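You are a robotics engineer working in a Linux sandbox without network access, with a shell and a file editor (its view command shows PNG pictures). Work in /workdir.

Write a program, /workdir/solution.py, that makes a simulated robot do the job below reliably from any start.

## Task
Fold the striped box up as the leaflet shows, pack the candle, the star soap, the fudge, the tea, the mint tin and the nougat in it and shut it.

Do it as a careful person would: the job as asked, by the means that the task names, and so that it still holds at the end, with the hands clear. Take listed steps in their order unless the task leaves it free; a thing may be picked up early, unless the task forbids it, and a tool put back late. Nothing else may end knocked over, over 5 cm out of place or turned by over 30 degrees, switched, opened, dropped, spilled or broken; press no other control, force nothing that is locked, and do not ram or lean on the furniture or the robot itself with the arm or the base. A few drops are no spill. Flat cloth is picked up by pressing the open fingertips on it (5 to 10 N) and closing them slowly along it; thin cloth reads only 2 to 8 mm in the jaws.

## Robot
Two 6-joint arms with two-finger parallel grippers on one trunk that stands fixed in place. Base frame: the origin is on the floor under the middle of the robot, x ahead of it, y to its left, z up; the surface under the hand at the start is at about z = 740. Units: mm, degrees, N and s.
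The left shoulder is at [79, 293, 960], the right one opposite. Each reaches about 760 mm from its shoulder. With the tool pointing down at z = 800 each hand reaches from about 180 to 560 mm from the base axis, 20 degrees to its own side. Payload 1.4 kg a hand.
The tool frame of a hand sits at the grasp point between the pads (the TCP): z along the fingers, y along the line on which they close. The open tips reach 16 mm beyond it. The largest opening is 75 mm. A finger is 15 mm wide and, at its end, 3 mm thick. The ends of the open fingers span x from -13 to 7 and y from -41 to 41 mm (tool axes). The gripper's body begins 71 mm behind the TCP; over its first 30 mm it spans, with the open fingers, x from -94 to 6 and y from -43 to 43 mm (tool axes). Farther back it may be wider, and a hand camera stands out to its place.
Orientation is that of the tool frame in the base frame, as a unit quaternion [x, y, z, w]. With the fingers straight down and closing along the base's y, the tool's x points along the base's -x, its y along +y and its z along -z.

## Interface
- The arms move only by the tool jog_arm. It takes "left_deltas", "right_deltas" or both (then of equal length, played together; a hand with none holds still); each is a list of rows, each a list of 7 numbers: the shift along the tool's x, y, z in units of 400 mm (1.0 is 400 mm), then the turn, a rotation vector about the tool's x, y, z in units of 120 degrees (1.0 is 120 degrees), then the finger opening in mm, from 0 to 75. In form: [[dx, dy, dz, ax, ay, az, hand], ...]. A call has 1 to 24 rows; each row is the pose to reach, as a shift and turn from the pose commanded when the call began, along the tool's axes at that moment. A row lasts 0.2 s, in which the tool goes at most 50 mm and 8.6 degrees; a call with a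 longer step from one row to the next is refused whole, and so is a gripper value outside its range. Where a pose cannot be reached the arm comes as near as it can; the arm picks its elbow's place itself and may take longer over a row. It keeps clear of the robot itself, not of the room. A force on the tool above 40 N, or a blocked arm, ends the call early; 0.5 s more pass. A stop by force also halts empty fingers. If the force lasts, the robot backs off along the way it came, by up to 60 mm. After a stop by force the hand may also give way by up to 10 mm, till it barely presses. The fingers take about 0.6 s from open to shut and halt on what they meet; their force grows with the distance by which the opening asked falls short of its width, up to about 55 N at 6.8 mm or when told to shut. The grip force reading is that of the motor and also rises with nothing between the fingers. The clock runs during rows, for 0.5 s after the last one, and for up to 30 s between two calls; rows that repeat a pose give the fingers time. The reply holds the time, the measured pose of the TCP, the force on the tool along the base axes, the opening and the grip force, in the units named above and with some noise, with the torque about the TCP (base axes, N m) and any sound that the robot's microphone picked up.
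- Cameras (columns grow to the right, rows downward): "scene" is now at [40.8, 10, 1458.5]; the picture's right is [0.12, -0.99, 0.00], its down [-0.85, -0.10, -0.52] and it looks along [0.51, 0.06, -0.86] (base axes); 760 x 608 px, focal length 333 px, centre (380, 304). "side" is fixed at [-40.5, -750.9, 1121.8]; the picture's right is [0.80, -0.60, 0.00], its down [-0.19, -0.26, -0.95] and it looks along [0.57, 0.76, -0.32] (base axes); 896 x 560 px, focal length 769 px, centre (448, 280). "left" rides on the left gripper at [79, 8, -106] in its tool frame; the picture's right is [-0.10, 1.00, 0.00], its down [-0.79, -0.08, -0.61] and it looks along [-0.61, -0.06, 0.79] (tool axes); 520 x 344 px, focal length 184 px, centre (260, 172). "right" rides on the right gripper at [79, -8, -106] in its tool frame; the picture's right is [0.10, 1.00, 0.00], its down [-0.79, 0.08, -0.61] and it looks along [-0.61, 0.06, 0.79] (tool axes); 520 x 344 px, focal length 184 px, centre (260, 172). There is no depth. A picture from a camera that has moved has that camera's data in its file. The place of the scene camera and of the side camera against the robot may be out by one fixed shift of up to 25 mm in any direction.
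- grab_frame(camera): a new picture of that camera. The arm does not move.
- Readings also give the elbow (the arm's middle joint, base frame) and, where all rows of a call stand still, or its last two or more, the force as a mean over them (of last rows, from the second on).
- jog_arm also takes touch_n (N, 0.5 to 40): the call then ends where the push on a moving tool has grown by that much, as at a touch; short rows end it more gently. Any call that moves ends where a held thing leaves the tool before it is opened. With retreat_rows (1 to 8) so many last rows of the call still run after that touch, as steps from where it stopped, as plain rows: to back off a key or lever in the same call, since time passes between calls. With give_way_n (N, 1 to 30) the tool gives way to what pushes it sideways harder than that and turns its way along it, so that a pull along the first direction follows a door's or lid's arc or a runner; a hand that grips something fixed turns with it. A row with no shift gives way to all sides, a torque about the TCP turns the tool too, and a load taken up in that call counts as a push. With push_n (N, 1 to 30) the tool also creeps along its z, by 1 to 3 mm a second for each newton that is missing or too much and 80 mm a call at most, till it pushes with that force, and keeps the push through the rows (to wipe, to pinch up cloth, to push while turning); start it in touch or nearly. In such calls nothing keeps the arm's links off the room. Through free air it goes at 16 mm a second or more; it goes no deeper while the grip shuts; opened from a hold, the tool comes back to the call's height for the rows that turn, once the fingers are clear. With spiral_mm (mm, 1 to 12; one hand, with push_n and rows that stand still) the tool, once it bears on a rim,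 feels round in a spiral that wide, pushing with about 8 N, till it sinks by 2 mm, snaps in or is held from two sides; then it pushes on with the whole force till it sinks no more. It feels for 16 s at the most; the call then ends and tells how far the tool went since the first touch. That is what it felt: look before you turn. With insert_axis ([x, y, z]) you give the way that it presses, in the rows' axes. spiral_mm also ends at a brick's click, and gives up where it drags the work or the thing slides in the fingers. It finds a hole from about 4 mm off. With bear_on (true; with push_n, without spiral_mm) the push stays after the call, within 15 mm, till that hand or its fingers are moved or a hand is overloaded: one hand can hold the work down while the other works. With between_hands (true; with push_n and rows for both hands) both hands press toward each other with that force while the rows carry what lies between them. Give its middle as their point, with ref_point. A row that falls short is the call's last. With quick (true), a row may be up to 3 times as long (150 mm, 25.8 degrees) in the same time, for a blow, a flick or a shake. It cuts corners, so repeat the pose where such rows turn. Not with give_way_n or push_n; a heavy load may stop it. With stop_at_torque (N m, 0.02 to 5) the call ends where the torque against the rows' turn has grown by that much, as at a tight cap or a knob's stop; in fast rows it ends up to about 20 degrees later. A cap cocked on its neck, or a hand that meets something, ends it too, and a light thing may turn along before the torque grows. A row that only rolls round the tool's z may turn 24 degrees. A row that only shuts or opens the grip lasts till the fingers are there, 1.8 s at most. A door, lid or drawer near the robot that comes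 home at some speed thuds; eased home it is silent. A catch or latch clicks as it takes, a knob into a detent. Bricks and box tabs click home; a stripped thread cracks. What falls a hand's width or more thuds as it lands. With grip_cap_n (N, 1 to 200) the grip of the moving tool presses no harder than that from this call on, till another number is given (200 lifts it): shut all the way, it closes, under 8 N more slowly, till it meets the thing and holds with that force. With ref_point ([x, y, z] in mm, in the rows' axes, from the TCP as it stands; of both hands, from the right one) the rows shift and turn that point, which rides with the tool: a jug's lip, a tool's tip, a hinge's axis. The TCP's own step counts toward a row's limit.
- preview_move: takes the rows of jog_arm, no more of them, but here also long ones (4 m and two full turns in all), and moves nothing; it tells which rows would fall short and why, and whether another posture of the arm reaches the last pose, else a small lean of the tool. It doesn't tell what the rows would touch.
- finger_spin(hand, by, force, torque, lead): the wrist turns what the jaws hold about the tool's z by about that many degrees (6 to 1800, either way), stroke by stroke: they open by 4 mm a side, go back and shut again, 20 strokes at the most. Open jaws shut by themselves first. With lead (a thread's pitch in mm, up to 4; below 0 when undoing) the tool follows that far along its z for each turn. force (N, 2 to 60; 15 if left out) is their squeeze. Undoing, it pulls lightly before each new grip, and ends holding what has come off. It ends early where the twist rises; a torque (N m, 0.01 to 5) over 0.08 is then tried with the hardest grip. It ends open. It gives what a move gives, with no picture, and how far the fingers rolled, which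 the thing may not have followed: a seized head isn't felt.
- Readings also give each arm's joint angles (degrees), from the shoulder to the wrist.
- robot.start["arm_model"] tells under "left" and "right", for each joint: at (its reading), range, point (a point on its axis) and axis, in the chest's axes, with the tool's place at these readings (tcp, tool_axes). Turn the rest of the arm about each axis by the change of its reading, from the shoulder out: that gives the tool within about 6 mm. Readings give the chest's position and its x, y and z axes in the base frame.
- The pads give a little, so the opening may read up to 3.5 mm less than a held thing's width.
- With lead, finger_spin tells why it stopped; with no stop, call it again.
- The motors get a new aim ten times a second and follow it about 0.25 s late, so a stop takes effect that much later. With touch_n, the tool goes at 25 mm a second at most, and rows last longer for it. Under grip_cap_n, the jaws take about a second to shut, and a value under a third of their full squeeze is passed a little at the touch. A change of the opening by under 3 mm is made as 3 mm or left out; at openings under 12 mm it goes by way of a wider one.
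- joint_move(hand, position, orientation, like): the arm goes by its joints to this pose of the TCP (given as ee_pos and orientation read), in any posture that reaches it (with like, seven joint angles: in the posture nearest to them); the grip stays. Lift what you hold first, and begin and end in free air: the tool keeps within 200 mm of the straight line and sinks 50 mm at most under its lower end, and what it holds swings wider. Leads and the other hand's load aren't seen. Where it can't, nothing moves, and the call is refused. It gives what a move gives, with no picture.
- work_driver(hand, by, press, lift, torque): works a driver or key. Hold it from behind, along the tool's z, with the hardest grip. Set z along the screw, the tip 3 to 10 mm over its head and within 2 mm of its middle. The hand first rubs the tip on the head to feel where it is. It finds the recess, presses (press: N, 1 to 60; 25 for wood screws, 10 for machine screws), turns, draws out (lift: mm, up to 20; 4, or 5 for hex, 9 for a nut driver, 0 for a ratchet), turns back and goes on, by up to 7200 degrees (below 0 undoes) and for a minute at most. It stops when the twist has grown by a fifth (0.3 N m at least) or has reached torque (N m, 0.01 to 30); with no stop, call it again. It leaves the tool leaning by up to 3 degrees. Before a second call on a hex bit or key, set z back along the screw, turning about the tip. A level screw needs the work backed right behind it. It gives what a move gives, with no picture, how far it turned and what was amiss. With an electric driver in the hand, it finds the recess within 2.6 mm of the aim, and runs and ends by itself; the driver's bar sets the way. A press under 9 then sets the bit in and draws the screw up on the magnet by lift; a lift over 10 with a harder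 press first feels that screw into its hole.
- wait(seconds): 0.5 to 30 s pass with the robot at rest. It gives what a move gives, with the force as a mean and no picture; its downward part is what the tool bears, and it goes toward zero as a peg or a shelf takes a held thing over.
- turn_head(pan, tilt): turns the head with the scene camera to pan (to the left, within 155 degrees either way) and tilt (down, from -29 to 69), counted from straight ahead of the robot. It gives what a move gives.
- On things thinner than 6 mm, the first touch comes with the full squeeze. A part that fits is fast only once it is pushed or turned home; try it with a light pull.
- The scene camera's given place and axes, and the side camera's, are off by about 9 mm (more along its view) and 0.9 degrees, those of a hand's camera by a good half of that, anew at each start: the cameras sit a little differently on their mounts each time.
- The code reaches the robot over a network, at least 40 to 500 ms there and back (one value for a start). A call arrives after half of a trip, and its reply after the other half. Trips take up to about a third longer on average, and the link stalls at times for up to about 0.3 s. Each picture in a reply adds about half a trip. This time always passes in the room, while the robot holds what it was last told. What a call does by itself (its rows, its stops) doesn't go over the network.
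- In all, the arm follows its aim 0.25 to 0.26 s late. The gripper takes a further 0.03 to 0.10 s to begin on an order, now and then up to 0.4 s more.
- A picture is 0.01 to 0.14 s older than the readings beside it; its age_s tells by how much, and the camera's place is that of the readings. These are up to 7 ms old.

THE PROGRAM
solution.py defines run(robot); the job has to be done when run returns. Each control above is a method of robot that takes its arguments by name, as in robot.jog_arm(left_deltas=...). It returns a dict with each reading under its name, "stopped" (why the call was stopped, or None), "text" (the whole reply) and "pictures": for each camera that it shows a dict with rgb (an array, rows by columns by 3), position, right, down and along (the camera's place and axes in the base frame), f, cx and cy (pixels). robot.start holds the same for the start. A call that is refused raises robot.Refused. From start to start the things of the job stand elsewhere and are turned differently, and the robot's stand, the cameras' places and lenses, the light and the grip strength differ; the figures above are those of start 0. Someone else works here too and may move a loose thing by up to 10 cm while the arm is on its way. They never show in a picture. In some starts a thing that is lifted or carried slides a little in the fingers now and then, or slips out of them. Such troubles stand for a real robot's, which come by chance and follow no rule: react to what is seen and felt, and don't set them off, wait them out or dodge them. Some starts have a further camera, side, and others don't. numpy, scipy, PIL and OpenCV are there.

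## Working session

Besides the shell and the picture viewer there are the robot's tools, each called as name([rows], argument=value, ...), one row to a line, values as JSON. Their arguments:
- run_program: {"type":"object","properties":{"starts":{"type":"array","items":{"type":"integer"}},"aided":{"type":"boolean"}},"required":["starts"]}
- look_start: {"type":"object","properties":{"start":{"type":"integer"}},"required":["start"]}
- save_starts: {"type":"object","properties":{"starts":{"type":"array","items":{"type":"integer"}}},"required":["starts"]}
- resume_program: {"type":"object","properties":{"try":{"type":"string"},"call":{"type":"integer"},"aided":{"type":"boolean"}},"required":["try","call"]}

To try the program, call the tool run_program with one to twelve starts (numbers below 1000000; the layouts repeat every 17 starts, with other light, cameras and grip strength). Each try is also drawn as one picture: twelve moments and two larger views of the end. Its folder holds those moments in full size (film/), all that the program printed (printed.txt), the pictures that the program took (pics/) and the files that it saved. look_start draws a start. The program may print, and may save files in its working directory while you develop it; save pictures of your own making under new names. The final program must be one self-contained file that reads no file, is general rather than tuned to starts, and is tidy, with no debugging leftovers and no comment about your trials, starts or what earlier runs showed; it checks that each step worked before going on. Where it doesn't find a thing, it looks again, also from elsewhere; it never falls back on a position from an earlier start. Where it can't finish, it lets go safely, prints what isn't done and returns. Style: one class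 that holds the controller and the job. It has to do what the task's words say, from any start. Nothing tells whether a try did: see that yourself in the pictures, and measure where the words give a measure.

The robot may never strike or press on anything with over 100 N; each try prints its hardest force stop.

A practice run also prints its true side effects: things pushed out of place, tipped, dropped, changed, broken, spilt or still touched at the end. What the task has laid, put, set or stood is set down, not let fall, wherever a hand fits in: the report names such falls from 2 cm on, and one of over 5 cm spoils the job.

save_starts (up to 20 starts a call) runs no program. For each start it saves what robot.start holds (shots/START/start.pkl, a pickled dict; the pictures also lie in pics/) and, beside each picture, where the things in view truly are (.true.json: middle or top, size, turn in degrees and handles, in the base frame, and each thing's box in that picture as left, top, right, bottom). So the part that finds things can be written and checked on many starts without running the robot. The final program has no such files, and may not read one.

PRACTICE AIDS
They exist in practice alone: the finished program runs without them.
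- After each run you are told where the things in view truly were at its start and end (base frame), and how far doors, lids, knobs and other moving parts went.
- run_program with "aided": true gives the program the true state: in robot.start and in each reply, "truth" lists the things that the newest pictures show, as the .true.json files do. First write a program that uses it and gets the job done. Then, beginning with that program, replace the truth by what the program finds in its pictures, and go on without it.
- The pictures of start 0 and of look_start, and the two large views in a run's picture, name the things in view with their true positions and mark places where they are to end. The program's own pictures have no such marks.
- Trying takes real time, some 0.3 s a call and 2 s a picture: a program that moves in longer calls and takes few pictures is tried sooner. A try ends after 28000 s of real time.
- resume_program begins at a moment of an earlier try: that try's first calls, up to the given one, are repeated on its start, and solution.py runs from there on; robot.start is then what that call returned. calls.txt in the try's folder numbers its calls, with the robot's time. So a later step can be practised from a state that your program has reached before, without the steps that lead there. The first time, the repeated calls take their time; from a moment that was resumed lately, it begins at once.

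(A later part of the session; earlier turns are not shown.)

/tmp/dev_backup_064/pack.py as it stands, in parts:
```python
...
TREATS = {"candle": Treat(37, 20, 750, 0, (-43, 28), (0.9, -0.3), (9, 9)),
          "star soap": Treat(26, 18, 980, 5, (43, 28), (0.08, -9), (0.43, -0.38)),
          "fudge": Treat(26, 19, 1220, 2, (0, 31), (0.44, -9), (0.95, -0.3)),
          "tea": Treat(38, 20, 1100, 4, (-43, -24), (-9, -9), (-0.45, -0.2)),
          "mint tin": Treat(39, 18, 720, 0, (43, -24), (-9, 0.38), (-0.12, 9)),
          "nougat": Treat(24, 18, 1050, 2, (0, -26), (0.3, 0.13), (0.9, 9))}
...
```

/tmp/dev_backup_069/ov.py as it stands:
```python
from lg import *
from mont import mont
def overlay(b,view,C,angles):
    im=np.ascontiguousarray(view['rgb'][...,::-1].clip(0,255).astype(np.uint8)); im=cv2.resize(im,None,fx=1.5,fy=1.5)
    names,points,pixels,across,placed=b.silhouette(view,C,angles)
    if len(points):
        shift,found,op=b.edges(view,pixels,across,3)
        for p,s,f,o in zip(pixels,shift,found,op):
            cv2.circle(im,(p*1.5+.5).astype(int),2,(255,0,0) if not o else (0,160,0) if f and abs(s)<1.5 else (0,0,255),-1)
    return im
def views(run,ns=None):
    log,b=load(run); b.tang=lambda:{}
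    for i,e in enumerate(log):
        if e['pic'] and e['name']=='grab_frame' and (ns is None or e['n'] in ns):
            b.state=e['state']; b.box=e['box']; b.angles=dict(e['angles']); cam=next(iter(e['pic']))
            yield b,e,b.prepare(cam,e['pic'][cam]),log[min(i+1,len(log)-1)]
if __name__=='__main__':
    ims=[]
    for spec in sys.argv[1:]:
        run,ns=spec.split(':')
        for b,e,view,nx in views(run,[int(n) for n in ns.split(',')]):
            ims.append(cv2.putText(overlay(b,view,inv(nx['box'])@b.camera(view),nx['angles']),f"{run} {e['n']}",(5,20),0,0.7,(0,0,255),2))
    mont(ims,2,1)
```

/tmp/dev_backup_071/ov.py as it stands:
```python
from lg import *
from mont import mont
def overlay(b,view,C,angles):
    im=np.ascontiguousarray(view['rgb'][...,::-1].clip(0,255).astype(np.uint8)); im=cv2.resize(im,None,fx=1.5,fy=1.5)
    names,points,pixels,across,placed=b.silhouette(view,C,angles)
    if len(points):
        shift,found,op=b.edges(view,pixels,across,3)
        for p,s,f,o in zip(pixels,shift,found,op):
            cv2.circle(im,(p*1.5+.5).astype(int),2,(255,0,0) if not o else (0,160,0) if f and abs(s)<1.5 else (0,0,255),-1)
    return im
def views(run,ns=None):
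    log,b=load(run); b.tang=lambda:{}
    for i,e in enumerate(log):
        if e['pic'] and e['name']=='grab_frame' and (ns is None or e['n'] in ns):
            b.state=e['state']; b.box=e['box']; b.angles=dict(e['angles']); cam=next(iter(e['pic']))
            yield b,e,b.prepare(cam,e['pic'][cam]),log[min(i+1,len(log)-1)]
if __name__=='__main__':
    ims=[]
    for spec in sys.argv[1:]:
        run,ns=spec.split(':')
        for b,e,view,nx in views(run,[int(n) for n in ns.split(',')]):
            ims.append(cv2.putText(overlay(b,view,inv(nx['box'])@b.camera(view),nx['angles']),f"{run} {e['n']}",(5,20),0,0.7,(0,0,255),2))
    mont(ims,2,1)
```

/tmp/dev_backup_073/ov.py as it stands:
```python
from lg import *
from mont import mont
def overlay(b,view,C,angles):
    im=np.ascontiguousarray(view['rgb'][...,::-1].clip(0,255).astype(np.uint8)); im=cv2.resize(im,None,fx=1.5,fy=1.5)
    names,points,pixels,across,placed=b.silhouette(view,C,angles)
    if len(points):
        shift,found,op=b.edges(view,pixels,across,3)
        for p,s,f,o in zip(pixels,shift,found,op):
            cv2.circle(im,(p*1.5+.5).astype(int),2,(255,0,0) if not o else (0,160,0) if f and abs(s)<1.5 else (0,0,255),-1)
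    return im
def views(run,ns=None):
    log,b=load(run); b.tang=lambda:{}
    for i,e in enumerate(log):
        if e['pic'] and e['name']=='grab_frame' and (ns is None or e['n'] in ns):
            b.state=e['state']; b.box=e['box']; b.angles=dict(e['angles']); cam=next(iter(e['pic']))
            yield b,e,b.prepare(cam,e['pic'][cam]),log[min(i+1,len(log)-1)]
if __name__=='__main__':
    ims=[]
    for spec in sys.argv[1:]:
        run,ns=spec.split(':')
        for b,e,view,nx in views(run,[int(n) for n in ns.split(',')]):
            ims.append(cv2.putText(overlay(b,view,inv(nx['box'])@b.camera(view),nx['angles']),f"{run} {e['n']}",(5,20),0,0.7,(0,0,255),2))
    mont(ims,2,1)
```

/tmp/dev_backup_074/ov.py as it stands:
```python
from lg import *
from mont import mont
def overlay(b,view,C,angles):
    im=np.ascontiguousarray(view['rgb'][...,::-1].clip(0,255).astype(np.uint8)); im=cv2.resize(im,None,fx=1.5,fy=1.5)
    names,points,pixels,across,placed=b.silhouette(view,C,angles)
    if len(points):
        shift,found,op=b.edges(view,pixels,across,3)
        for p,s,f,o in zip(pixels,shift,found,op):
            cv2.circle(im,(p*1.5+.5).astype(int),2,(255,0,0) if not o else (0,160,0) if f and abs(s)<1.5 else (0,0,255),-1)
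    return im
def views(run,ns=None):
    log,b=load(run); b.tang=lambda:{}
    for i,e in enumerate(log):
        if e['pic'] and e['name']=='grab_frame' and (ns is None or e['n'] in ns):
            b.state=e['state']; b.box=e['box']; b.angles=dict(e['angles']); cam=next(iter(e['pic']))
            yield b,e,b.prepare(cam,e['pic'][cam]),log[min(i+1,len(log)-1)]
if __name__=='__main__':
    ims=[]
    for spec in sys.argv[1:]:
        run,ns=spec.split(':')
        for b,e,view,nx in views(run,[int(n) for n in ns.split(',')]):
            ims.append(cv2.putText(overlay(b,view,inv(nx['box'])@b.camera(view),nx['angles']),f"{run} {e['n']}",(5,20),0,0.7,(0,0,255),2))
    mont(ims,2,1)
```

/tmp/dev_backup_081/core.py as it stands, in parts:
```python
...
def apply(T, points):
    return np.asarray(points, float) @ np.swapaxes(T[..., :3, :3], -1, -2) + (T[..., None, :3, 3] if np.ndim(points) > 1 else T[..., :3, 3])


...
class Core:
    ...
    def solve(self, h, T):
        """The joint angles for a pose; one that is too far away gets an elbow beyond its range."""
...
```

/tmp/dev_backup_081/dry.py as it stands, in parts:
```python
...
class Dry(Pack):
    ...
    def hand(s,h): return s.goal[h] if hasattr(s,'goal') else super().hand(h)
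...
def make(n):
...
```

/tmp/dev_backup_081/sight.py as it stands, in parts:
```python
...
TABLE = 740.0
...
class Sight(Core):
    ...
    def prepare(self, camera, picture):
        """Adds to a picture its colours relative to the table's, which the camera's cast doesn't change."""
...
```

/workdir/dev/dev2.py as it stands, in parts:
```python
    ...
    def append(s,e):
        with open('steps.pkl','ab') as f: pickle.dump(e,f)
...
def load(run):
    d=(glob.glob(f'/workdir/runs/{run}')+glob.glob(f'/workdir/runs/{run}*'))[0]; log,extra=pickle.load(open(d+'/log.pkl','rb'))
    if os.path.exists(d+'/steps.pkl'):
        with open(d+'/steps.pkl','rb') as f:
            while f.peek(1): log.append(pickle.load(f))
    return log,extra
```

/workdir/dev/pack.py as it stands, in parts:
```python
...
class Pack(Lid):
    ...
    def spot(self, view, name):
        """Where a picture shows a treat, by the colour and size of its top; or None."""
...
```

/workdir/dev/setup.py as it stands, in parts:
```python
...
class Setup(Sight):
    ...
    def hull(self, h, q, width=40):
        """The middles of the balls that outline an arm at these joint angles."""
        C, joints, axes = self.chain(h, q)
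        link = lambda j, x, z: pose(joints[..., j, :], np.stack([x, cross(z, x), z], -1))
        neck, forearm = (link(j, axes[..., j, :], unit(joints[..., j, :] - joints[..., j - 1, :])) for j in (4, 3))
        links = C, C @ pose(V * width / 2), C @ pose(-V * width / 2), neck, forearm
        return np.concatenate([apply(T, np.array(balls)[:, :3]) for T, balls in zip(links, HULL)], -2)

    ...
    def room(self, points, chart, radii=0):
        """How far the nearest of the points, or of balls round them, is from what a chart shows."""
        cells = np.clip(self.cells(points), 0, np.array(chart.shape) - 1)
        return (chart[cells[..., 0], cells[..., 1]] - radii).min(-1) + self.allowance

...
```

```bash
cd /workdir; cat dev/S; dev/S 081 2>&1 | cut -c1-260 | head -80; grep -n -A12 "DONE set the box down" runs/081_start67/log.txt | cut -c1-200; grep -E "lies|gripped|put " runs/081_start67/log.txt | cut -c1-120
```

```text
#!/bin/bash
# summary of runs: troubles, stops and the last line
for d in /workdir/runs/$1*; do echo "== $(basename $d) strokes $(grep -c ' stroke ' $d/log.txt) brings $(grep -c ' bring ' $d/log.txt)"
 (grep -E "TROUBLE|REFUSED|Trouble|Error|  # " $d/log.txt | grep -v -E "held thing left|heard: click" | head -${2:-6}; grep DONE $d/log.txt | tail -1) | sort -n -s -k1,1 | sed -E 's/ +/ /g; s/\[ /[/g; s/File "[^"]*\/([a-z0-9]+).py", line/\1/g; s/Traceback .most recent call last.: //' | cut -c1-${3:-190}; done
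== 081_start67 strokes 13 brings 0
473 990s TROUBLE Cramped('there is no place for the box where the hands can work on it') ns=90 nfe=90 front=90 top=92 inner=89 nbe=86 fs=89 lid=-2 fw=87 nw=86 fbe=85 ffe=90 [373 -129 25 y126
498 1067s TROUBLE Cramped('there is no place for the box where the hands can work on it') ns=89 nfe=90 front=90 top=90 inner=90 nbe=86 back=35 fs=89 fw=86 nw=85 fbe=86 ffe=90 [383 -131 0 y13
521 1142s TROUBLE Cramped('there is no place for the box where the hands can work on it') ns=89 nfe=90 front=90 top=88 inner=92 nbe=86 back=33 fs=89 fw=86 nw=85 fbe=86 ffe=90 [394 -127 0 y14
544 1214s # ['the right forearm leant on something, up to 18 N']
545 1216s # ['the right forearm leant on something, up to 8 N']
546 1218s # ['the right forearm leant on something, up to 9 N']
670 1475s DONE take the hands away ns=89 nfe=90 front=90 top=86 inner=94 nbe=90 back=90 fs=89 flap=88 lid=92 fw=88 nw=88 fbe=90 ffe=90 [382 -90 0 y175 t0]
== 081_start68 strokes 12 brings 0
168 424s # ['stopped in row 3 (right hand): the force on the tool passed its limit at 40 N (the readings are from after the stop); the commanded pose is now the 
492 1117s TROUBLE Cramped('there is no place for the box where the hands can work on it') ns=89 nfe=90 nbe=85 front=90 nw=86 top=89 inner=92 flap=75 fw=86 fbe=84 fs=89 ffe=90 [372 -94 1 y161
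509 1160s TROUBLE Cramped('there is no place for the box where the hands can work on it') ns=89 nfe=90 nbe=84 front=90 nw=86 top=87 inner=93 flap=75 back=21 fw=86 fbe=84 fs=89 ffe=90 [371 -9
649 1484s DONE take the hands away ns=89 nfe=90 nbe=90 front=90 nw=88 top=84 inner=95 flap=88 lid=92 back=90 fw=88 fbe=90 fs=89 ffe=90 [367 -100 0 y-170 t0]
== 081_start69 strokes 11 brings 0
595 1432s DONE take the hands away front=90 top=92 inner=88 nfe=90 ffe=90 ns=89 fs=89 back=90 nw=88 flap=88 nbe=90 lid=92 fw=88 fbe=90 [397 -76 0 y162 t0]
== 081_start70 strokes 10 brings 0
494 1335s TROUBLE Trouble("the star soap wasn't gripped") ns=89 nfe=90 nbe=86 nw=87 front=90 back=20 top=91 flap=79 inner=88 fw=88 ffe=90 fbe=85 fs=89 [398 -78 0 y178 t0]
596 1588s DONE take the hands away ns=89 nfe=90 nbe=90 nw=88 front=90 back=90 top=91 flap=87 lid=93 inner=88 fw=88 ffe=90 fbe=90 fs=89 [398 -79 0 y178 t0]
== 081_start71 strokes 9 brings 0
122 318s # ['stopped in row 3 (right hand): the force on the tool passed its limit at 40 N (the readings are from after the stop); the commanded pose is now the 
136 337s # ['stopped in row 5 (right hand): the force on the tool passed its limit at 40 N (the readings are from after the stop); the commanded pose is now the 
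573 1247s DONE take the hands away lid=91 fw=88 back=88 flap=89 fbe=90 nw=88 nbe=90 fs=90 ffe=90 front=90 top=92 inner=87 ns=89 nfe=90 [357 -90 0 y167 t0]
== 081_start77 strokes 12 brings 0
594 1495s DONE take the hands away ns=89 nfe=90 front=90 top=92 inner=87 nbe=90 back=88 flap=88 lid=92 nw=88 fw=88 fbe=90 fs=90 ffe=90 [385 -59 0 y173 t0]
== 081_start78 strokes 15 brings 0
277 579s # ['stopped in row 2 (right hand): the force on the tool passed its limit at 40 N (the readings are from after the stop); the commanded pose is now the 
647 1372s DONE take the hands away nfe=90 front=90 top=92 inner=87 ns=89 ffe=90 nbe=90 nw=88 flap=87 lid=93 back=90 fs=89 fbe=90 fw=88 [416 -38 0 y179 t0]
== 081_start79 strokes 11 brings 0
470 1094s TROUBLE Trouble("the candle wasn't gripped") nfe=90 inner=91 top=88 front=90 ns=89 ffe=90 nbe=85 nw=86 back=19 flap=76 fs=89 fbe=85 fw=85 [405 -54 0 y170 t0]
523 1187s TROUBLE Trouble("the star soap isn't in the box") nfe=90 inner=91 top=88 front=90 ns=89 ffe=90 nbe=85 nw=86 back=19 flap=76 fs=89 fbe=85 fw=85 [405 -54 0 y170 t0]
619 1379s DONE take the hands away nfe=90 inner=91 top=88 front=90 ns=89 ffe=90 nbe=90 nw=88 lid=93 back=90 flap=88 fs=89 fbe=90 fw=88 [404 -55 0 y170 t0]
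== 081_start80 strokes 11 brings 0
571 1256s DONE take the hands away front=90 top=88 nfe=90 inner=91 ns=89 ffe=90 back=90 fs=89 flap=88 lid=92 nw=88 fw=88 nbe=90 fbe=90 [395 -76 0 y174 t0]
== 081_start81 strokes 13 brings 0
584 1270s TROUBLE Trouble("the mint tin isn't in the box") nfe=90 top=91 front=90 inner=88 ns=89 ffe=90 nbe=85 flap=75 fw=87 nw=86 back=12 fbe=84 fs=89 [374 -30 0 y171 t0]
631 1374s DONE take the hands away nfe=90 top=91 front=90 inner=89 ns=89 ffe=90 nbe=90 flap=88 lid=91 fw=88 nw=88 back=88 fbe=90 fs=89 [373 -35 0 y171 t0]
== 081_start82 strokes 11 brings 0
578 1250s DONE take the hands away ns=89 nfe=90 front=90 top=86 nbe=90 back=90 inner=93 fs=89 flap=88 fw=88 lid=92 fbe=90 nw=88 ffe=90 [387 -105 0 y-179 t0]
== 081_start83 strokes 15 brings 0
204 472s TROUBLE Trouble('the right hand has no hold on the card') fs=49 ns=40 [389 -335 0 y-173 t0]
565 1247s TROUBLE Cramped('there is no place for the box where the hands can work on it') inner=92 top=89 front=90 ffe=90 fs=89 flap=76 lid=3 fw=85 nw=86 fbe=84 nbe=85 ns=89 nfe=90 [368 -158
696 1523s DONE take the hands away inner=94 top=85 front=90 ffe=90 fs=89 back=90 flap=88 lid=92 fw=88 nw=88 fbe=90 nbe=90 ns=89 nfe=90 [356 -127 0 y167 t0]
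127:555 1230s DONE set the box down ns=89 nfe=90 front=90 top=86 inner=94 nbe=86 back=28 fs=89 flap=74 fw=86 nw=85 fbe=85 ffe=90 [383 -87 0 y175 t0]
128-559 1235s   see scene 0.84 234 [0.4 0.1 0.2] -0.1 back 22>24~2(28)
129-561 1242s gripped candle tip [  12.  -315.6   14.7] e [-0.9  0.9 -0.1] F [-0.  0.  0.] w 37.2 11.0 ns=89 nfe=90 front=90 top=86 inner=94 nbe=86 back=28 fs=89 flap=74 fw=86 nw=85 fbe=85 ffe=90 [383
130-564 1250s put tip [-42.   28.7   9.1] e [ 1.  -0.6  1.2] F [-0. -1.  1.] w 37.2 11.3 ns=89 nfe=90 front=90 top=86 inner=94 nbe=86 back=28 fs=89 flap=74 fw=86 nw=85 fbe=85 ffe=90 [383 -87 0 y175 t0
131-567 1252s   lies candle [-43.2  23.3  11. ] 0 [383 -87 0 y175 t0]
132-567 1252s DONE pack the candle ns=89 nfe=90 front=90 top=86 inner=94 nbe=86 back=28 fs=89 flap=74 fw=86 nw=85 fbe=85 ffe=90 [383 -87 0 y175 t0]
133-575 1266s   see scene 0.85 237 [ 0.3  0.  -0. ] 0.4 back 24>24~2(28)
134-577 1274s gripped star soap tip [ -45.9 -311.1   15.1] e [-1.   0.2  0.3] F [1. 0. 1.] w 26.0 13.9 ns=89 nfe=90 front=90 top=86 inner=94 nbe=86 back=28 fs=89 flap=74 fw=86 nw=85 fbe=85 ffe=90 [383
135-580 1282s put tip [42.8 17.3  9.9] e [-0.2 -1.2  2.2] F [ 0. -1.  1.] w 26.0 14.3 ns=89 nfe=90 front=90 top=86 inner=94 nbe=86 back=28 fs=89 flap=74 fw=86 nw=85 fbe=85 ffe=90 [383 -87 0 y175 t0]
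136-583 1285s   lies star soap [40.7 28.7 10. ] 0 [383 -87 0 y175 t0]
137-583 1285s DONE pack the star soap ns=89 nfe=90 front=90 top=86 inner=94 nbe=86 back=28 fs=89 flap=74 fw=86 nw=85 fbe=85 ffe=90 [383 -87 0 y175 t0]
138-589 1296s   see scene 0.83 229 [ 0.3 -0.1 -0. ] -0.3 back 24>25~1(28)
139-591 1303s gripped fudge tip [  16.2 -238.7   14.9] e [-0.7  0.4  0.2] F [-0. -0.  2.] w 25.5 12.5 ns=89 nfe=90 front=90 top=86 inner=94 nbe=86 back=28 fs=89 flap=74 fw=86 nw=85 fbe=85 ffe=90 [383 
561 1242s gripped candle tip [  12.  -315.6   14.7] e [-0.9  0.9 -0.1] F [-0.  0.  0.] w 37.2 11.0 ns=89 nfe=90 front=90
564 1250s put tip [-42.   28.7   9.1] e [ 1.  -0.6  1.2] F [-0. -1.  1.] w 37.2 11.3 ns=89 nfe=90 front=90 top=86 inner=
567 1252s   lies candle [-43.2  23.3  11. ] 0 [383 -87 0 y175 t0]
577 1274s gripped star soap tip [ -45.9 -311.1   15.1] e [-1.   0.2  0.3] F [1. 0. 1.] w 26.0 13.9 ns=89 nfe=90 front=90
580 1282s put tip [42.8 17.3  9.9] e [-0.2 -1.2  2.2] F [ 0. -1.  1.] w 26.0 14.3 ns=89 nfe=90 front=90 top=86 inner=94 
583 1285s   lies star soap [40.7 28.7 10. ] 0 [383 -87 0 y175 t0]
591 1303s gripped fudge tip [  16.2 -238.7   14.9] e [-0.7  0.4  0.2] F [-0. -0.  2.] w 25.5 12.5 ns=89 nfe=90 front=90 
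594 1310s put tip [ 0.4 32.2  7.9] e [0.4 0.7 0.2] F [ 1. -1.  1.] w 25.5 13.2 ns=89 nfe=90 front=90 top=86 inner=94 nbe
597 1312s   lies fudge [ 1.  34.2 10. ] 0 [383 -87 0 y175 t0]
611 1344s gripped tea tip [ -50.2 -231.5   15.6] e [-0.9  0.8  0.8] F [ 1. -0.  2.] w 37.6 12.7 ns=89 nfe=90 front=90 to
614 1353s put tip [-44.3  32.4  19.1] e [-1.3  3.1 11.3] F [ 3. -4. 13.] w 38.1 14.7 ns=89 nfe=90 front=90 top=86 inner=
617 1356s   lies tea [-41.4  37.5  31. ] 0 [383 -87 0 y175 t0]
625 1372s gripped mint tin tip [  20.9 -156.1   15.1] e [-0.7  0.5  0.3] F [ 0. -0.  1.] w 38.7 12.2 ns=89 nfe=90 front=
628 1378s put tip [ 42.  -24.4   8.7] e [-1.  -0.9  1. ] F [0. 0. 1.] w 38.7 12.2 ns=89 nfe=90 front=90 top=86 inner=94 
631 1381s   lies mint tin [ 44.5 -26.2  10. ] 0 [383 -87 0 y175 t0]
639 1399s gripped nougat tip [ -47.5 -155.6   13.8] e [ 0.4  0.  -1. ] F [0. 0. 0.] w 23.5 13.2 ns=89 nfe=90 front=90 to
642 1405s put tip [ -0.2 -24.1   9.2] e [-0.2  1.4  1.5] F [ 0. -1.  1.] w 23.5 13.7 ns=89 nfe=90 front=90 top=86 inner=
645 1408s   lies nougat [  2.  -22.9  10. ] 0 [383 -87 0 y175 t0]
```

```bash
cd /workdir; sed -n '100,127p' runs/081_start67/log.txt | cut -c1-230; cat dev/ov.py; cat /tmp/t1.py; ls runs/081_start67 | head -50
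```

```text
473 990s TROUBLE Cramped('there is no place for the box where the hands can work on it') ns=90 nfe=90 front=90 top=92 inner=89 nbe=86 fs=89 lid=-2 fw=87 nw=86 fbe=85 ffe=90 [373 -129 25 y126 t20]
484 1013s   see scene 0.93 103 [-7.9 13.4 -0. ] -1.5 back 18>35~2(43) flap 0>-6~5(-1)
486 1026s   see right 0.90 129 [0.5 1.7 0.4] 0.1 back 35>36~2(42) flap -6>-8~5(-1)
486 1026s route [ 327.  -170.8] 126.9 [ 347.  -170.8] 136.9 n 1720 slack 25.0 toll 20.0 3
489 1049s pinched tip [92.9  6.1 35.4] e [ 1.2  2.6 -0.4] F [0. 0. 0.] w 1.3 26.2 ns=89 nfe=90 front=90 top=90 inner=89 nbe=87 back=42 fs=89 fw=86 nw=85 fbe=87 ffe=90 [370 -137 1 y126 t0]
494 1054s   see right 0.98 110 [ 2.6 -2.3  0.3] -0.5
498 1067s pinched tip [ 57.6 -68.8  21.4] e [-0.6 -1.8 -1.2] F [0. 0. 1.] w 5.9 26.3 ns=89 nfe=90 front=90 top=90 inner=90 nbe=86 back=35 fs=89 fw=86 nw=85 fbe=86 ffe=90 [383 -131 0 y135 t0]
498 1067s TROUBLE Cramped('there is no place for the box where the hands can work on it') ns=89 nfe=90 front=90 top=90 inner=90 nbe=86 back=35 fs=89 fw=86 nw=85 fbe=86 ffe=90 [383 -131 0 y135 t0]
507 1084s   see scene 0.88 107 [-2.2  0.9 -0.1] -0.0 back 30>28~2(35) flap -8>-5~6(-1)
509 1098s   see right 0.96 147 [-1.5  0.2 -0.1] -0.0 back 28>28~2(35) flap -8>-9~5(-1)
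509 1098s route [ 347.6 -171. ] 136.3 [ 367.6 -171. ] 146.3 n 1515 slack 25.0 toll 21.0 4
512 1124s pinched tip [93.   5.1 37.3] e [0.6 1.6 1.6] F [0. 0. 0.] w 1.5 26.4 ns=89 nfe=90 front=90 top=88 inner=91 nbe=86 back=35 fs=89 fw=86 nw=85 fbe=86 ffe=90 [383 -131 2 y135 t1]
517 1130s   see right 0.99 106 [ 2.7 -2.8  0.4] -0.6
521 1142s pinched tip [ 56.5 -66.1  23.8] e [-1.7  0.9  1.2] F [-0.  0.  2.] w 6.2 26.2 ns=89 nfe=90 front=90 top=88 inner=92 nbe=86 back=33 fs=89 fw=86 nw=85 fbe=86 ffe=90 [394 -127 0 y145 t0]
521 1142s TROUBLE Cramped('there is no place for the box where the hands can work on it') ns=89 nfe=90 front=90 top=88 inner=92 nbe=86 back=33 fs=89 fw=86 nw=85 fbe=86 ffe=90 [394 -127 0 y145 t0]
530 1161s   see scene 0.78 112 [-1.3  2.3 -0. ] 0.5 back 29>25~2(33) flap -9>-1~5(-1)
532 1174s   see right 0.96 166 [-1.9  2.4 -0. ] -0.7 back 25>25~2(33) flap -9>-7~5(-1)
536 1187s pinched tip [ 57.6 -65.1  19.3] e [-0.6  1.9 -3.3] F [ 1. -0.  1.] w 5.9 26.1 ns=89 nfe=90 front=90 top=87 inner=94 nbe=86 back=33 fs=89 fw=86 nw=85 fbe=85 ffe=90 [391 -130 0 y145 t0]
536 1187s route [ 366.5 -173.4] 145.5 [ 386.5 -143.4] 175.5 n 82 slack 14.1 toll 1.0 4
540 1200s   see right 0.84 87 [ 2.4 -0.9 -0.3] 0.8 back 25>39~3(33) lid 9>-5~4(-0)
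543 1209s pinched tip [ 11.7 244.3 118.9] e [ 0.3  0.5 -1.5] F [-1.  1. -1.] w 1.3 31.0 ns=89 nfe=90 front=90 top=87 inner=94 nbe=86 back=33 fs=89 flap=-7 fw=86 nw=85 fbe=85 ffe=90 [384 -89 0 y175 t0]
544 1214s    # ['the right forearm leant on something, up to 18 N']
545 1216s    # ['the right forearm leant on something, up to 8 N']
545 1216s twisted flap tip [ 10.9 214.7  84.8] e [-0.5  2.   5.5] F [0. 5. 4.] w 1.3 31.6 ns=89 nfe=90 front=90 top=87 inner=94 nbe=86 back=33 fs=89 flap=133 fw=86 nw=85 fbe=85 ffe=90 [383 -87 0 y175 t0]
546 1218s    # ['the right forearm leant on something, up to 9 N']
548 1220s DONE crease the flap ns=89 nfe=90 front=90 top=87 inner=94 nbe=86 back=33 fs=89 flap=74 fw=86 nw=85 fbe=85 ffe=90 [383 -87 0 y175 t0]
555 1230s   see scene 0.81 229 [-1.9 -1.4  0. ] 0.1
555 1230s DONE set the box down ns=89 nfe=90 front=90 top=86 inner=94 nbe=86 back=28 fs=89 flap=74 fw=86 nw=85 fbe=85 ffe=90 [383 -87 0 y175 t0]
# overlay of the model (red: before, green: after the fit) on logged pictures: python dev/ov.py RUN:n ...
import sys; sys.path.insert(0,'/workdir/dev')
from dry import *
from dev2 import load
ims=[]; b=make(0); cache={}
for a in sys.argv[1:]:
    run,n=a.split(':'); n=int(n)
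    if run not in cache: cache[run]=load(run.replace('_','_start'))
    log,extra=cache[run]; b.__dict__.update(extra)
    i=[k for k,e in enumerate(log) if e['n']==n][0]; e=log[i]
    cam=list(e['pic'])[0]; b.state=e['state']; v=b.prepare(cam,e['pic'][cam])
    im=np.ascontiguousarray(e['pic'][cam]['rgb'][...,::-1]).copy()
    for s,col in (e,(0,0,255)),(log[min(i+1,len(log)-1)],(0,160,0)):
        b.angles=s['angles']; P=project(v,inv(s['box'])@b.camera(v),b.card_points())
        for p in P: cv2.circle(im,tuple(int(x) for x in np.clip(p,-999,9999)),1,col,-1)
    if cam=='scene':
        c=np.clip(P.mean(0),(130,86),(630,520)).astype(int); im=cv2.resize(im[c[1]-86:c[1]+86,c[0]-130:c[0]+130],(520,344),interpolation=cv2.INTER_CUBIC)
    cv2.putText(im,a,(5,335),0,0.6,(0,255,255),2); ims.append(im)
ims+=[ims[0]*0]*(len(ims)%2)
cv2.imwrite('/workdir/v/a.png',np.vstack([np.hstack(ims[k:k+2]) for k in range(0,len(ims),2)]))
import sys; sys.path.insert(0,'/workdir/dev')
from dry import *
from dev2 import load
np.set_printoptions(precision=1)
run,lo,hi=sys.argv[1],int(sys.argv[2]),int(sys.argv[3])
log,extra=load(run); b=make(0); b.__dict__.update(extra)
for e in log:
    if lo<=e['n']<=hi:
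        b.state=e['state']; s=e['state']; tb=e['tb']
        print(e['n'],e['name'][:5],f"{s['t']:.1f}",*[f"{h[0]} {apply(inv(e['box']),apply(b.true_pose(h,b.reading(h)),TIP))} w{s[h+'_width']} g{s[h+'_grasp_force']} F{np.round(e['box'][:3,:3].T@s[h+'_wrist_force'])}" for h in HANDS],tb['centre'][:2],tb['yaw'],*[f"{e['ang'].get(k)}" for k in sys.argv[4:]])
1.state
10.state
11.state
12.state
13.state
14.state
15.state
16.state
17.state
18.state
19.state
2.state
20.state
21.state
22.state
23.state
24.state
3.state
4.state
5.state
6.state
7.state
8.state
9.state
calls.txt
film
film.png
log.pkl
log.txt
pics
printed.txt
solution.py
steps.pkl
```

```bash
cd /workdir; cat > /tmp/tr.py <<'EOF_PY'
import sys; sys.path.insert(0,'/workdir/dev')
from dev2 import *
from pack import *
run,lo,hi=sys.argv[1],int(sys.argv[2]),int(sys.argv[3])
log,extra=load(run)
st=pickle.load(open(glob.glob(f'/workdir/runs/{run}/15.state')[0],'rb'))
b=Pack.__new__(Pack); b.__dict__.update(st); b.say=print; b.allowance=0
for e in log:
    if lo<=e['n']<=hi and e['pic']:
        for cam,p in e['pic'].items():
            b.state=e['state']; b.box=e['box']
            v=b.prepare(cam,p)
            out=[]
            for name in TREATS:
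                f=b.spot(v,name)
                if f: out.append(f"{name}:{apply(inv(b.box),f.foot).round()} {f.across:.0f}")
            print(e['n'],cam,' | '.join(out))
EOF_PY
python /tmp/tr.py 081_start67 555 618
```

```text
555 scene candle:[  17. -313.    9.] 24 | star soap:[ -52. -309.    9.] 94 | fudge:[  22. -233.    9.] 174 | tea:[ -46. -228.    9.] 179 | mint tin:[  26. -154.    9.] 171 | nougat:[ -43. -151.    9.] 178
556 scene candle:[  18. -312.    9.] 44 | star soap:[ -50. -308.    9.] 92 | fudge:[  23. -231.    9.] 174 | tea:[ -45. -227.    9.] 179 | mint tin:[  27. -153.    9.] 171 | nougat:[ -41. -149.    9.] 178
558 left candle:[  14. -317.    9.] 143 | star soap:[ -51. -313.    9.] 91 | fudge:[  21. -241.    9.] 169 | tea:[ -42. -241.    9.] 88 | nougat:[ -39. -151.    9.] 19
559 scene fudge:[  23. -231.    9.] 174 | tea:[ -45. -227.    9.] 179 | mint tin:[  27. -153.    9.] 171 | nougat:[ -41. -149.    9.] 178
567 left candle:[-43.  25.   2.] 151
570 scene candle:[-44.  27.   2.] 171 | star soap:[ -50. -307.    9.] 97 | fudge:[  23. -232.    9.] 174 | tea:[ -45. -227.    9.] 179 | mint tin:[  27. -153.    9.] 171 | nougat:[ -41. -149.    9.] 178
572 left star soap:[ -54. -317.    9.] 91 | fudge:[  19. -245.    9.] 170
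574 left candle:[ -28. -176.    9.] 175 | star soap:[ -52. -312.    9.] 91 | fudge:[  20. -240.    9.] 170 | tea:[ -47. -237.    9.] 88 | mint tin:[  24. -162.    9.] 138 | nougat:[ -43. -159.    9.] 177
575 scene candle:[-44.  27.   2.] 171 | star soap:[ -49. -306.    9.] 83 | fudge:[  23. -232.    9.] 174 | tea:[ -45. -227.    9.] 179 | mint tin:[  26. -153.    9.] 156 | nougat:[ -41. -149.    9.] 178
583 left candle:[-45.  26.   2.] 80 | star soap:[41. 28.  2.] 72
586 scene candle:[-44.  28.   2.] 171 | fudge:[  21. -232.    9.] 174 | tea:[ -47. -227.    9.] 179 | mint tin:[  26. -153.    9.] 171 | nougat:[ -43. -149.    9.] 178
588 left fudge:[  16. -240.    9.] 170 | tea:[ -51. -236.    9.] 88 | mint tin:[  21. -160.    9.] 77 | nougat:[ -48. -161.    9.] 179
589 scene candle:[-44.  28.   2.] 171 | fudge:[  22. -228.    9.] 171 | mint tin:[  26. -153.    9.] 171 | nougat:[ -42. -149.    9.] 178
597 left candle:[-44.  26.   2.] 134 | star soap:[44. 27.  2.] 72 | fudge:[ 0. 33.  2.] 175
600 scene candle:[-45.  28.   2.] 171 | fudge:[ 2. 36.  2.] 176 | tea:[ -46. -227.    9.] 179 | mint tin:[  26. -153.    9.] 171 | nougat:[ -42. -149.    9.] 178
602 left tea:[ -52. -238.    9.] 89 | nougat:[ -47. -158.    9.] 176
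604 left candle:[-34. -10.   2.] 101 | tea:[ -48. -232.    9.] 89 | mint tin:[  23. -158.    9.] 174 | nougat:[ -44. -155.    9.] 177
606 left tea:[ -53. -242.    9.] 90 | nougat:[ -48. -161.    9.] 175
608 left tea:[ -48. -232.    9.] 87 | mint tin:[  22. -158.    9.] 174 | nougat:[ -45. -155.    9.] 177
609 scene candle:[-45.  28.   2.] 171 | fudge:[ 3. 34.  2.] 171 | tea:[ -44. -227.    9.] 171 | mint tin:[  26. -153.    9.] 171 | nougat:[ -42. -149.    9.] 178
617 left star soap:[42. 25.  2.] 71 | fudge:[-2. 30.  2.] 175 | tea:[-42.  57.   2.] 169
```

```bash
cd /workdir; python dev/ov.py 081_67:574 081_67:604 081_67:617 081_67:609 081_67:540 081_67:555; ls runs/081_start67/film
```

```text
00_0s.png
01_76s.png
02_142s.png
03_298s.png
04_570s.png
05_782s.png
06_1067s.png
07_1223s.png
08_1290s.png
09_1386s.png
10_1413s.png
11_1475s.png
```

View /workdir/v/a.png

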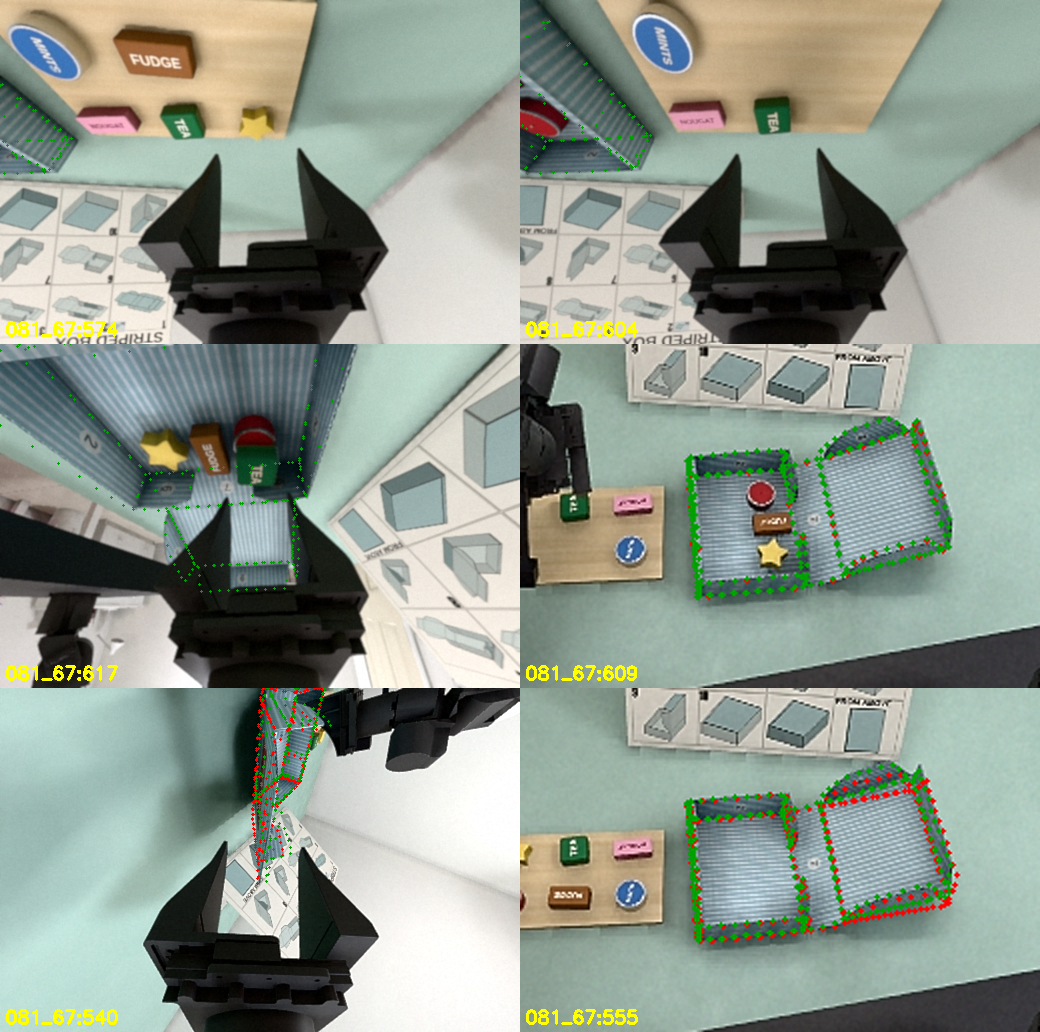

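```bash
cd /workdir; grep -H -E "leant|lean on|rammed|struck" runs/07[0-9]*/log.txt runs/081*/log.txt | cut -c1-150; cat > /tmp/h.py <<'EOF_PY'
import sys; sys.path.insert(0,'/workdir/dev')
from dry import *
from dev2 import load
run,lo,hi=sys.argv[1],int(sys.argv[2]),int(sys.argv[3])
log,extra=load(run); b=make(0); b.__dict__.update(extra)
for e in log:
    if lo<=e['n']<=hi:
        b.state=e['state']; h=sys.argv[4]
        T=b.hand(h); q=b.solve(h,T); P=b.hull(h,q)
        print(e['n'],q,'lowest',(P[:,2]-HULL_RADII).min().round(),(P[:,2]-HULL_RADII).argmin(),'of',len(P),'clear',np.array([b.room(p[None]-0.5*(p[2]-TABLE)*U,b.clear,r) for p,r in zip(P,HULL_RADII)])[-14:]); print('   ',P[-12:].round().tolist())
EOF_PY
python /tmp/h.py 081_start67 543 546 right; for r in 70 79 81; do echo == $r; grep -A40 "DONE set the box down" runs/081_start$r/log.txt | cut -c1-110 | grep -v "see scene" | head -24; done
```

```text
runs/071_start13/log.txt:462 955s    # ['the left forearm leant on something, up to 5 N']
runs/071_start13/log.txt:463 956s    # ['the left forearm leant on something, up to 4 N']
runs/071_start13/log.txt:465 958s    # ['the left forearm leant on something, up to 4 N']
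runs/071_start13/log.txt:466 958s    # ['the left forearm leant on something, up to 4 N']
runs/073_start30/log.txt:203 467s    # ['the right forearm leant on something, up to 12 N']
runs/074_start50/log.txt:480 1051s    # ['the right forearm leant on something, up to 10 N', 'stopped in row 3 (right hand): the arm was blocked; the 
runs/074_start50/log.txt:485 1057s    # ['the right forearm leant on something, up to 12 N']
runs/074_start50/log.txt:486 1058s    # ['the right forearm leant on something, up to 12 N']
runs/081_start67/log.txt:544 1214s    # ['the right forearm leant on something, up to 18 N']
runs/081_start67/log.txt:545 1216s    # ['the right forearm leant on something, up to 8 N']
runs/081_start67/log.txt:546 1218s    # ['the right forearm leant on something, up to 9 N']
543 [36.  25.2 81.  74.2 90.2 35.6] lowest 930.0 13 of 35 clear [324.2 289.9 378.7 322.2 358.3 338.6 389.7 419.  382.2 425.7 468.9 510.2 522.4 501.3]
    [[367.0, -77.0, 1118.0], [430.0, -32.0, 1107.0], [395.0, -57.0, 1123.0], [430.0, -31.0, 1136.0], [373.0, -73.0, 1185.0], [372.0, -47.0, 1193.0], [394.0, -74.0, 1180.0], [344.0, -93.0, 1195.0], [307.0, -120.0, 1205.0], [256.0, -158.0, 1212.0], [209.0, -191.0, 1203.0], [167.0, -222.0, 1199.0]]
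544 [36.  25.2 81.  74.2 90.2 35.6] lowest 930.0 13 of 35 clear [324.2 289.9 378.7 322.2 358.3 338.6 389.7 419.  382.2 425.7 468.9 510.2 522.4 501.3]
    [[367.0, -77.0, 1118.0], [430.0, -32.0, 1107.0], [395.0, -57.0, 1123.0], [430.0, -31.0, 1136.0], [373.0, -73.0, 1185.0], [372.0, -47.0, 1193.0], [394.0, -74.0, 1180.0], [344.0, -93.0, 1195.0], [307.0, -120.0, 1205.0], [256.0, -158.0, 1212.0], [209.0, -191.0, 1203.0], [167.0, -222.0, 1199.0]]
545 [36.  25.2 81.  74.2 90.2 35.6] lowest 930.0 13 of 35 clear [324.2 289.9 378.7 322.2 358.3 338.6 389.7 419.  382.2 425.7 468.9 510.2 522.4 501.3]
    [[367.0, -77.0, 1118.0], [430.0, -32.0, 1107.0], [395.0, -57.0, 1123.0], [430.0, -31.0, 1136.0], [373.0, -73.0, 1185.0], [372.0, -47.0, 1193.0], [394.0, -74.0, 1180.0], [344.0, -93.0, 1195.0], [307.0, -120.0, 1205.0], [256.0, -158.0, 1212.0], [209.0, -191.0, 1203.0], [167.0, -222.0, 1199.0]]
546 [36.  25.2 81.  74.2 90.2 35.6] lowest 930.0 13 of 35 clear [324.2 289.9 378.7 322.2 358.3 338.6 389.7 419.  382.2 425.7 468.9 510.2 522.4 501.3]
    [[367.0, -77.0, 1118.0], [430.0, -32.0, 1107.0], [395.0, -57.0, 1123.0], [430.0, -31.0, 1136.0], [373.0, -73.0, 1185.0], [372.0, -47.0, 1193.0], [394.0, -74.0, 1180.0], [344.0, -93.0, 1195.0], [307.0, -120.0, 1205.0], [256.0, -158.0, 1212.0], [209.0, -191.0, 1203.0], [167.0, -222.0, 1199.0]]
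== 70
474 1286s DONE set the box down ns=89 nfe=90 nbe=86 nw=87 front=90 top=91 flap=79 inner=88 fw=88 ffe=90 fbe=85
480 1301s gripped candle tip [ -60.3 -158.6   15.4] e [-0.6  0.7  0.6] F [ 0. -0.  0.] w 37.0 10.6 ns=89 nfe=9
483 1309s put tip [-42.4  28.2   9.7] e [ 0.6 -1.   1.8] F [ 2. -3.  0.] w 37.0 10.5 ns=89 nfe=90 nbe=86 nw=87
486 1313s   lies candle [-42.8  22.5  11. ] 0 [398 -78 0 y178 t0]
486 1313s DONE pack the candle ns=89 nfe=90 nbe=86 nw=87 front=90 back=20 top=91 flap=79 inner=88 fw=88 ffe=90
494 1335s gripped star soap tip [  12.6 -194.8   15.3] e [-0.   0.5  0.5] F [ 0. -0.  1.] w 0.0 13.3 ns=89 nfe
494 1335s TROUBLE Trouble("the star soap wasn't gripped") ns=89 nfe=90 nbe=86 nw=87 front=90 back=20 top=91 fl
509 1365s gripped star soap tip [ -38.2 -185.8   15.4] e [-1.1 -0.5  0.7] F [ 1. -0.  1.] w 26.0 13.7 ns=89 nf
512 1373s put tip [42.4 18.1  9.7] e [-0.6 -0.5  1.9] F [0. 1. 2.] w 26.0 13.9 ns=89 nfe=90 nbe=86 nw=87 front
515 1376s   lies star soap [47.  28.7 10. ] 0 [398 -78 0 y178 t0]
515 1376s DONE pack the star soap ns=89 nfe=90 nbe=86 nw=87 front=90 back=20 top=91 flap=79 inner=88 fw=88 ffe
523 1399s gripped fudge tip [ -95.  -233.8   15.6] e [-1.2 -1.1  0.9] F [-0. -0.  0.] w 25.5 14.4 ns=89 nfe=90
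526 1407s put tip [ 1.2 32.3  9.3] e [1.2 0.8 1.6] F [ 0. -0.  1.] w 25.5 13.9 ns=89 nfe=90 nbe=86 nw=87 front
529 1411s   lies fudge [ 3.8 33.2 10. ] 0 [398 -78 0 y178 t0]
529 1411s DONE pack the fudge ns=89 nfe=90 nbe=86 nw=87 front=90 back=20 top=91 flap=79 inner=88 fw=88 ffe=90 
537 1431s gripped tea tip [ -25.3 -260.1   14.3] e [-1.2  0.1 -0.4] F [-1.  0.  1.] w 37.8 13.0 ns=89 nfe=90 n
540 1439s put tip [-42.6 -26.1   9. ] e [ 0.4 -2.7  1.3] F [1. 1. 1.] w 37.8 12.3 ns=89 nfe=90 nbe=86 nw=87 fr
543 1443s   lies tea [-40.1 -26.4  11. ] 0 [398 -78 0 y178 t0]
543 1443s DONE pack the tea ns=89 nfe=90 nbe=86 nw=87 front=90 back=20 top=91 flap=79 inner=88 fw=88 ffe=90 fb
551 1463s gripped mint tin tip [-123.7 -301.7   14.3] e [-0.9  0.5 -0.4] F [ 0. -0.  1.] w 39.0 15.2 ns=89 nfe
554 1471s put tip [ 41.5 -24.    9.3] e [-1.5 -0.5  1.6] F [1. 0. 1.] w 39.0 14.9 ns=89 nfe=90 nbe=86 nw=87 fr
557 1475s   lies mint tin [ 42.  -26.6  10. ] 0 [398 -78 0 y178 t0]
557 1475s DONE pack the mint tin ns=89 nfe=90 nbe=86 nw=87 front=90 back=20 top=91 flap=79 inner=88 fw=88 ffe=
565 1498s gripped nougat tip [ -61.2 -334.1   16.1] e [0.  0.6 1.3] F [-0. -0.  1.] w 23.5 15.4 ns=89 nfe=90 n
== 79
464 1081s DONE set the box down nfe=90 inner=91 top=88 front=90 ns=89 ffe=90 nbe=85 nw=86 back=19 flap=76 fs=8
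470 1094s gripped candle tip [ -56.6 -208.    14. ] e [ 0.5  0.9 -0.7] F [ 4. -1. 15.] w 0.0 0.1 nfe=90 inner=
470 1094s TROUBLE Trouble("the candle wasn't gripped") nfe=90 inner=91 top=88 front=90 ns=89 ffe=90 nbe=85 nw=
485 1120s gripped candle tip [ -29.4 -195.3   14.9] e [-0.6 -1.8  0.2] F [ 0. -0.  1.] w 37.0 11.4 nfe=90 inne
488 1126s put tip [-42.2  27.5   8.3] e [ 0.8 -1.   0.5] F [-1.  1.  0.] w 37.0 11.6 nfe=90 inner=91 top=88 fr
491 1129s   lies candle [-42.2  26.1  11. ] 0 [405 -54 0 y170 t0]
491 1129s DONE pack the candle nfe=90 inner=91 top=88 front=90 ns=89 ffe=90 nbe=85 nw=86 back=19 flap=76 fs=89
499 1146s gripped star soap tip [ -41.8 -145.1   15.9] e [ 1.  -0.8  1.2] F [ 0. -0.  1.] w 26.0 13.0 nfe=90 i
500 1148s    # ['stopped in row 5 (left hand): the held thing left the tool; the commanded pose is now the mea
502 1150s TROUBLE Trouble('stopped in row 5 (left hand): the held thing left the tool; the commanded pose is n
517 1176s gripped star soap tip [ -25.3 -149.9   14.2] e [ 1.2 -0.3 -0.6] F [-0.  0.  1.] w 26.0 13.2 nfe=90 i
520 1184s put tip [43.  17.2  9.7] e [-0.  -1.3  1.9] F [0. 1. 0.] w 26.0 13.1 nfe=90 inner=91 top=88 front=90
523 1187s   lies star soap [41.5 29.7 10. ] 0 [405 -54 0 y170 t0]
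523 1187s TROUBLE Trouble("the star soap isn't in the box") nfe=90 inner=91 top=88 front=90 ns=89 ffe=90 nbe=8
534 1205s DONE pack the star soap nfe=90 inner=91 top=88 front=90 ns=89 ffe=90 nbe=85 nw=86 back=19 flap=76 fs
540 1218s gripped fudge tip [  22.1 -215.7   15.8] e [-0.3 -0.6  1. ] F [1. 0. 2.] w 25.5 13.3 nfe=90 inner=91
543 1226s put tip [ 0.3 30.4 10. ] e [ 0.3 -1.1  2.3] F [ 1. -1.  2.] w 25.5 13.8 nfe=90 inner=91 top=88 front
546 1229s   lies fudge [ 0.9 29.6 10. ] 0 [405 -54 0 y170 t0]
546 1229s DONE pack the fudge nfe=90 inner=91 top=88 front=90 ns=89 ffe=90 nbe=85 nw=86 back=19 flap=76 fs=89 
554 1247s gripped tea tip [  25.2 -144.3   14.6] e [-0.1  0.9 -0.1] F [ 0. -0.  1.] w 37.6 15.3 nfe=90 inner=9
557 1253s put tip [-43.6 -23.8  11.2] e [-0.6 -0.3  3.5] F [-0. -1.  3.] w 37.4 15.4 nfe=90 inner=91 top=88 fr
560 1256s   lies tea [-44.1 -26.1  11. ] 0 [405 -54 0 y170 t0]
560 1256s DONE pack the tea nfe=90 inner=91 top=88 front=90 ns=89 ffe=90 nbe=85 nw=86 back=19 flap=76 fs=89 fb
574 1280s gripped mint tin tip [ 100.2 -220.7   13.4] e [ 0.6  0.2 -1.4] F [0. 0. 0.] w 38.8 14.4 nfe=90 inner
== 81
513 1125s DONE set the box down nfe=90 top=91 front=90 inner=88 ns=89 ffe=90 nbe=85 flap=75 fw=87 nw=86 back=1
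519 1137s gripped candle tip [ 152.5 -359.6   15.2] e [-0.1 -0.1  0.5] F [0. 0. 0.] w 37.1 15.3 nfe=90 top=91 
522 1144s put tip [-43.   27.9   9.4] e [-0.  -0.6  1.6] F [ 4. -2.  0.] w 37.1 15.4 nfe=90 top=91 front=90 in
525 1148s   lies candle [-41.2  29.9  11. ] 0 [374 -31 0 y171 t0]
525 1148s DONE pack the candle nfe=90 top=91 front=90 inner=88 ns=89 ffe=90 nbe=85 flap=75 fw=87 nw=86 back=13
533 1164s gripped star soap tip [  97.4 -343.9   14.3] e [ 1.   1.4 -0.4] F [-0. -0.  0.] w 26.2 13.8 nfe=90 t
536 1173s put tip [42.2 19.9  8. ] e [-0.8  1.4  0.3] F [ 2. -0.  0.] w 26.2 14.0 nfe=90 top=91 front=90 inner
539 1176s   lies star soap [41.1 34.9 10. ] 0 [374 -31 0 y171 t0]
539 1176s DONE pack the star soap nfe=90 top=91 front=90 inner=88 ns=89 ffe=90 nbe=85 flap=75 fw=87 nw=86 back
547 1194s gripped fudge tip [ 165.7 -278.2   15.2] e [-1.3  0.3  0.4] F [ 0. -0.  0.] w 25.7 13.0 nfe=90 top=9
551 1206s put tip [-0.7 32.2  9.8] e [-0.7  0.6  2.1] F [0. 0. 1.] w 25.7 13.6 nfe=90 top=91 front=90 inner=88
554 1209s   lies fudge [-0.2 33.4 10. ] 0 [374 -31 0 y171 t0]
554 1209s DONE pack the fudge nfe=90 top=91 front=90 inner=88 ns=89 ffe=90 nbe=85 flap=75 fw=87 nw=86 back=13 
562 1224s gripped tea tip [ 104.4 -268.1   14.5] e [ 1.4 -1.1 -0.2] F [-0.  0.  0.] w 37.6 15.6 nfe=90 top=91 
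565 1233s put tip [-41.6 -24.5   8.1] e [ 1.4 -1.   0.3] F [ 1. -1.  1.] w 37.6 15.5 nfe=90 top=91 front=90 in
568 1236s   lies tea [-41.9 -22.8  11. ] 0 [374 -31 0 y171 t0]
568 1236s DONE pack the tea nfe=90 top=91 front=90 inner=88 ns=89 ffe=90 nbe=85 flap=75 fw=87 nw=86 back=13 fb
578 1260s gripped mint tin tip [ 185.9 -194.6   18.3] e [-0.1  4.   2.7] F [1. 0. 6.] w 40.5 15.2 nfe=90 top=9
581 1267s put tip [ 38.9 -13.1  15.7] e [-5.2  7.6  7.1] F [1. 1. 6.] w 39.1 15.3 nfe=90 top=91 front=89 inner
584 1270s   lies mint tin [ 40.  -15.9  10. ] 0 [374 -30 0 y171 t0]
584 1270s TROUBLE Trouble("the mint tin isn't in the box") nfe=90 top=91 front=90 inner=88 ns=89 ffe=90 nbe=85
594 1284s DONE pack the mint tin nfe=90 top=91 front=90 inner=88 ns=89 ffe=90 nbe=85 flap=75 fw=87 nw=86 back=
600 1298s gripped nougat tip [ 113.7 -183.9   15.3] e [-0.1  1.   0.5] F [ 0. -0.  0.] w 23.6 16.5 nfe=90 top=
603 1304s put tip [ -1.  -24.6   8.1] e [-1.   0.9  0.3] F [-1.  0.  2.] w 23.6 16.7 nfe=90 top=91 front=90 in
```

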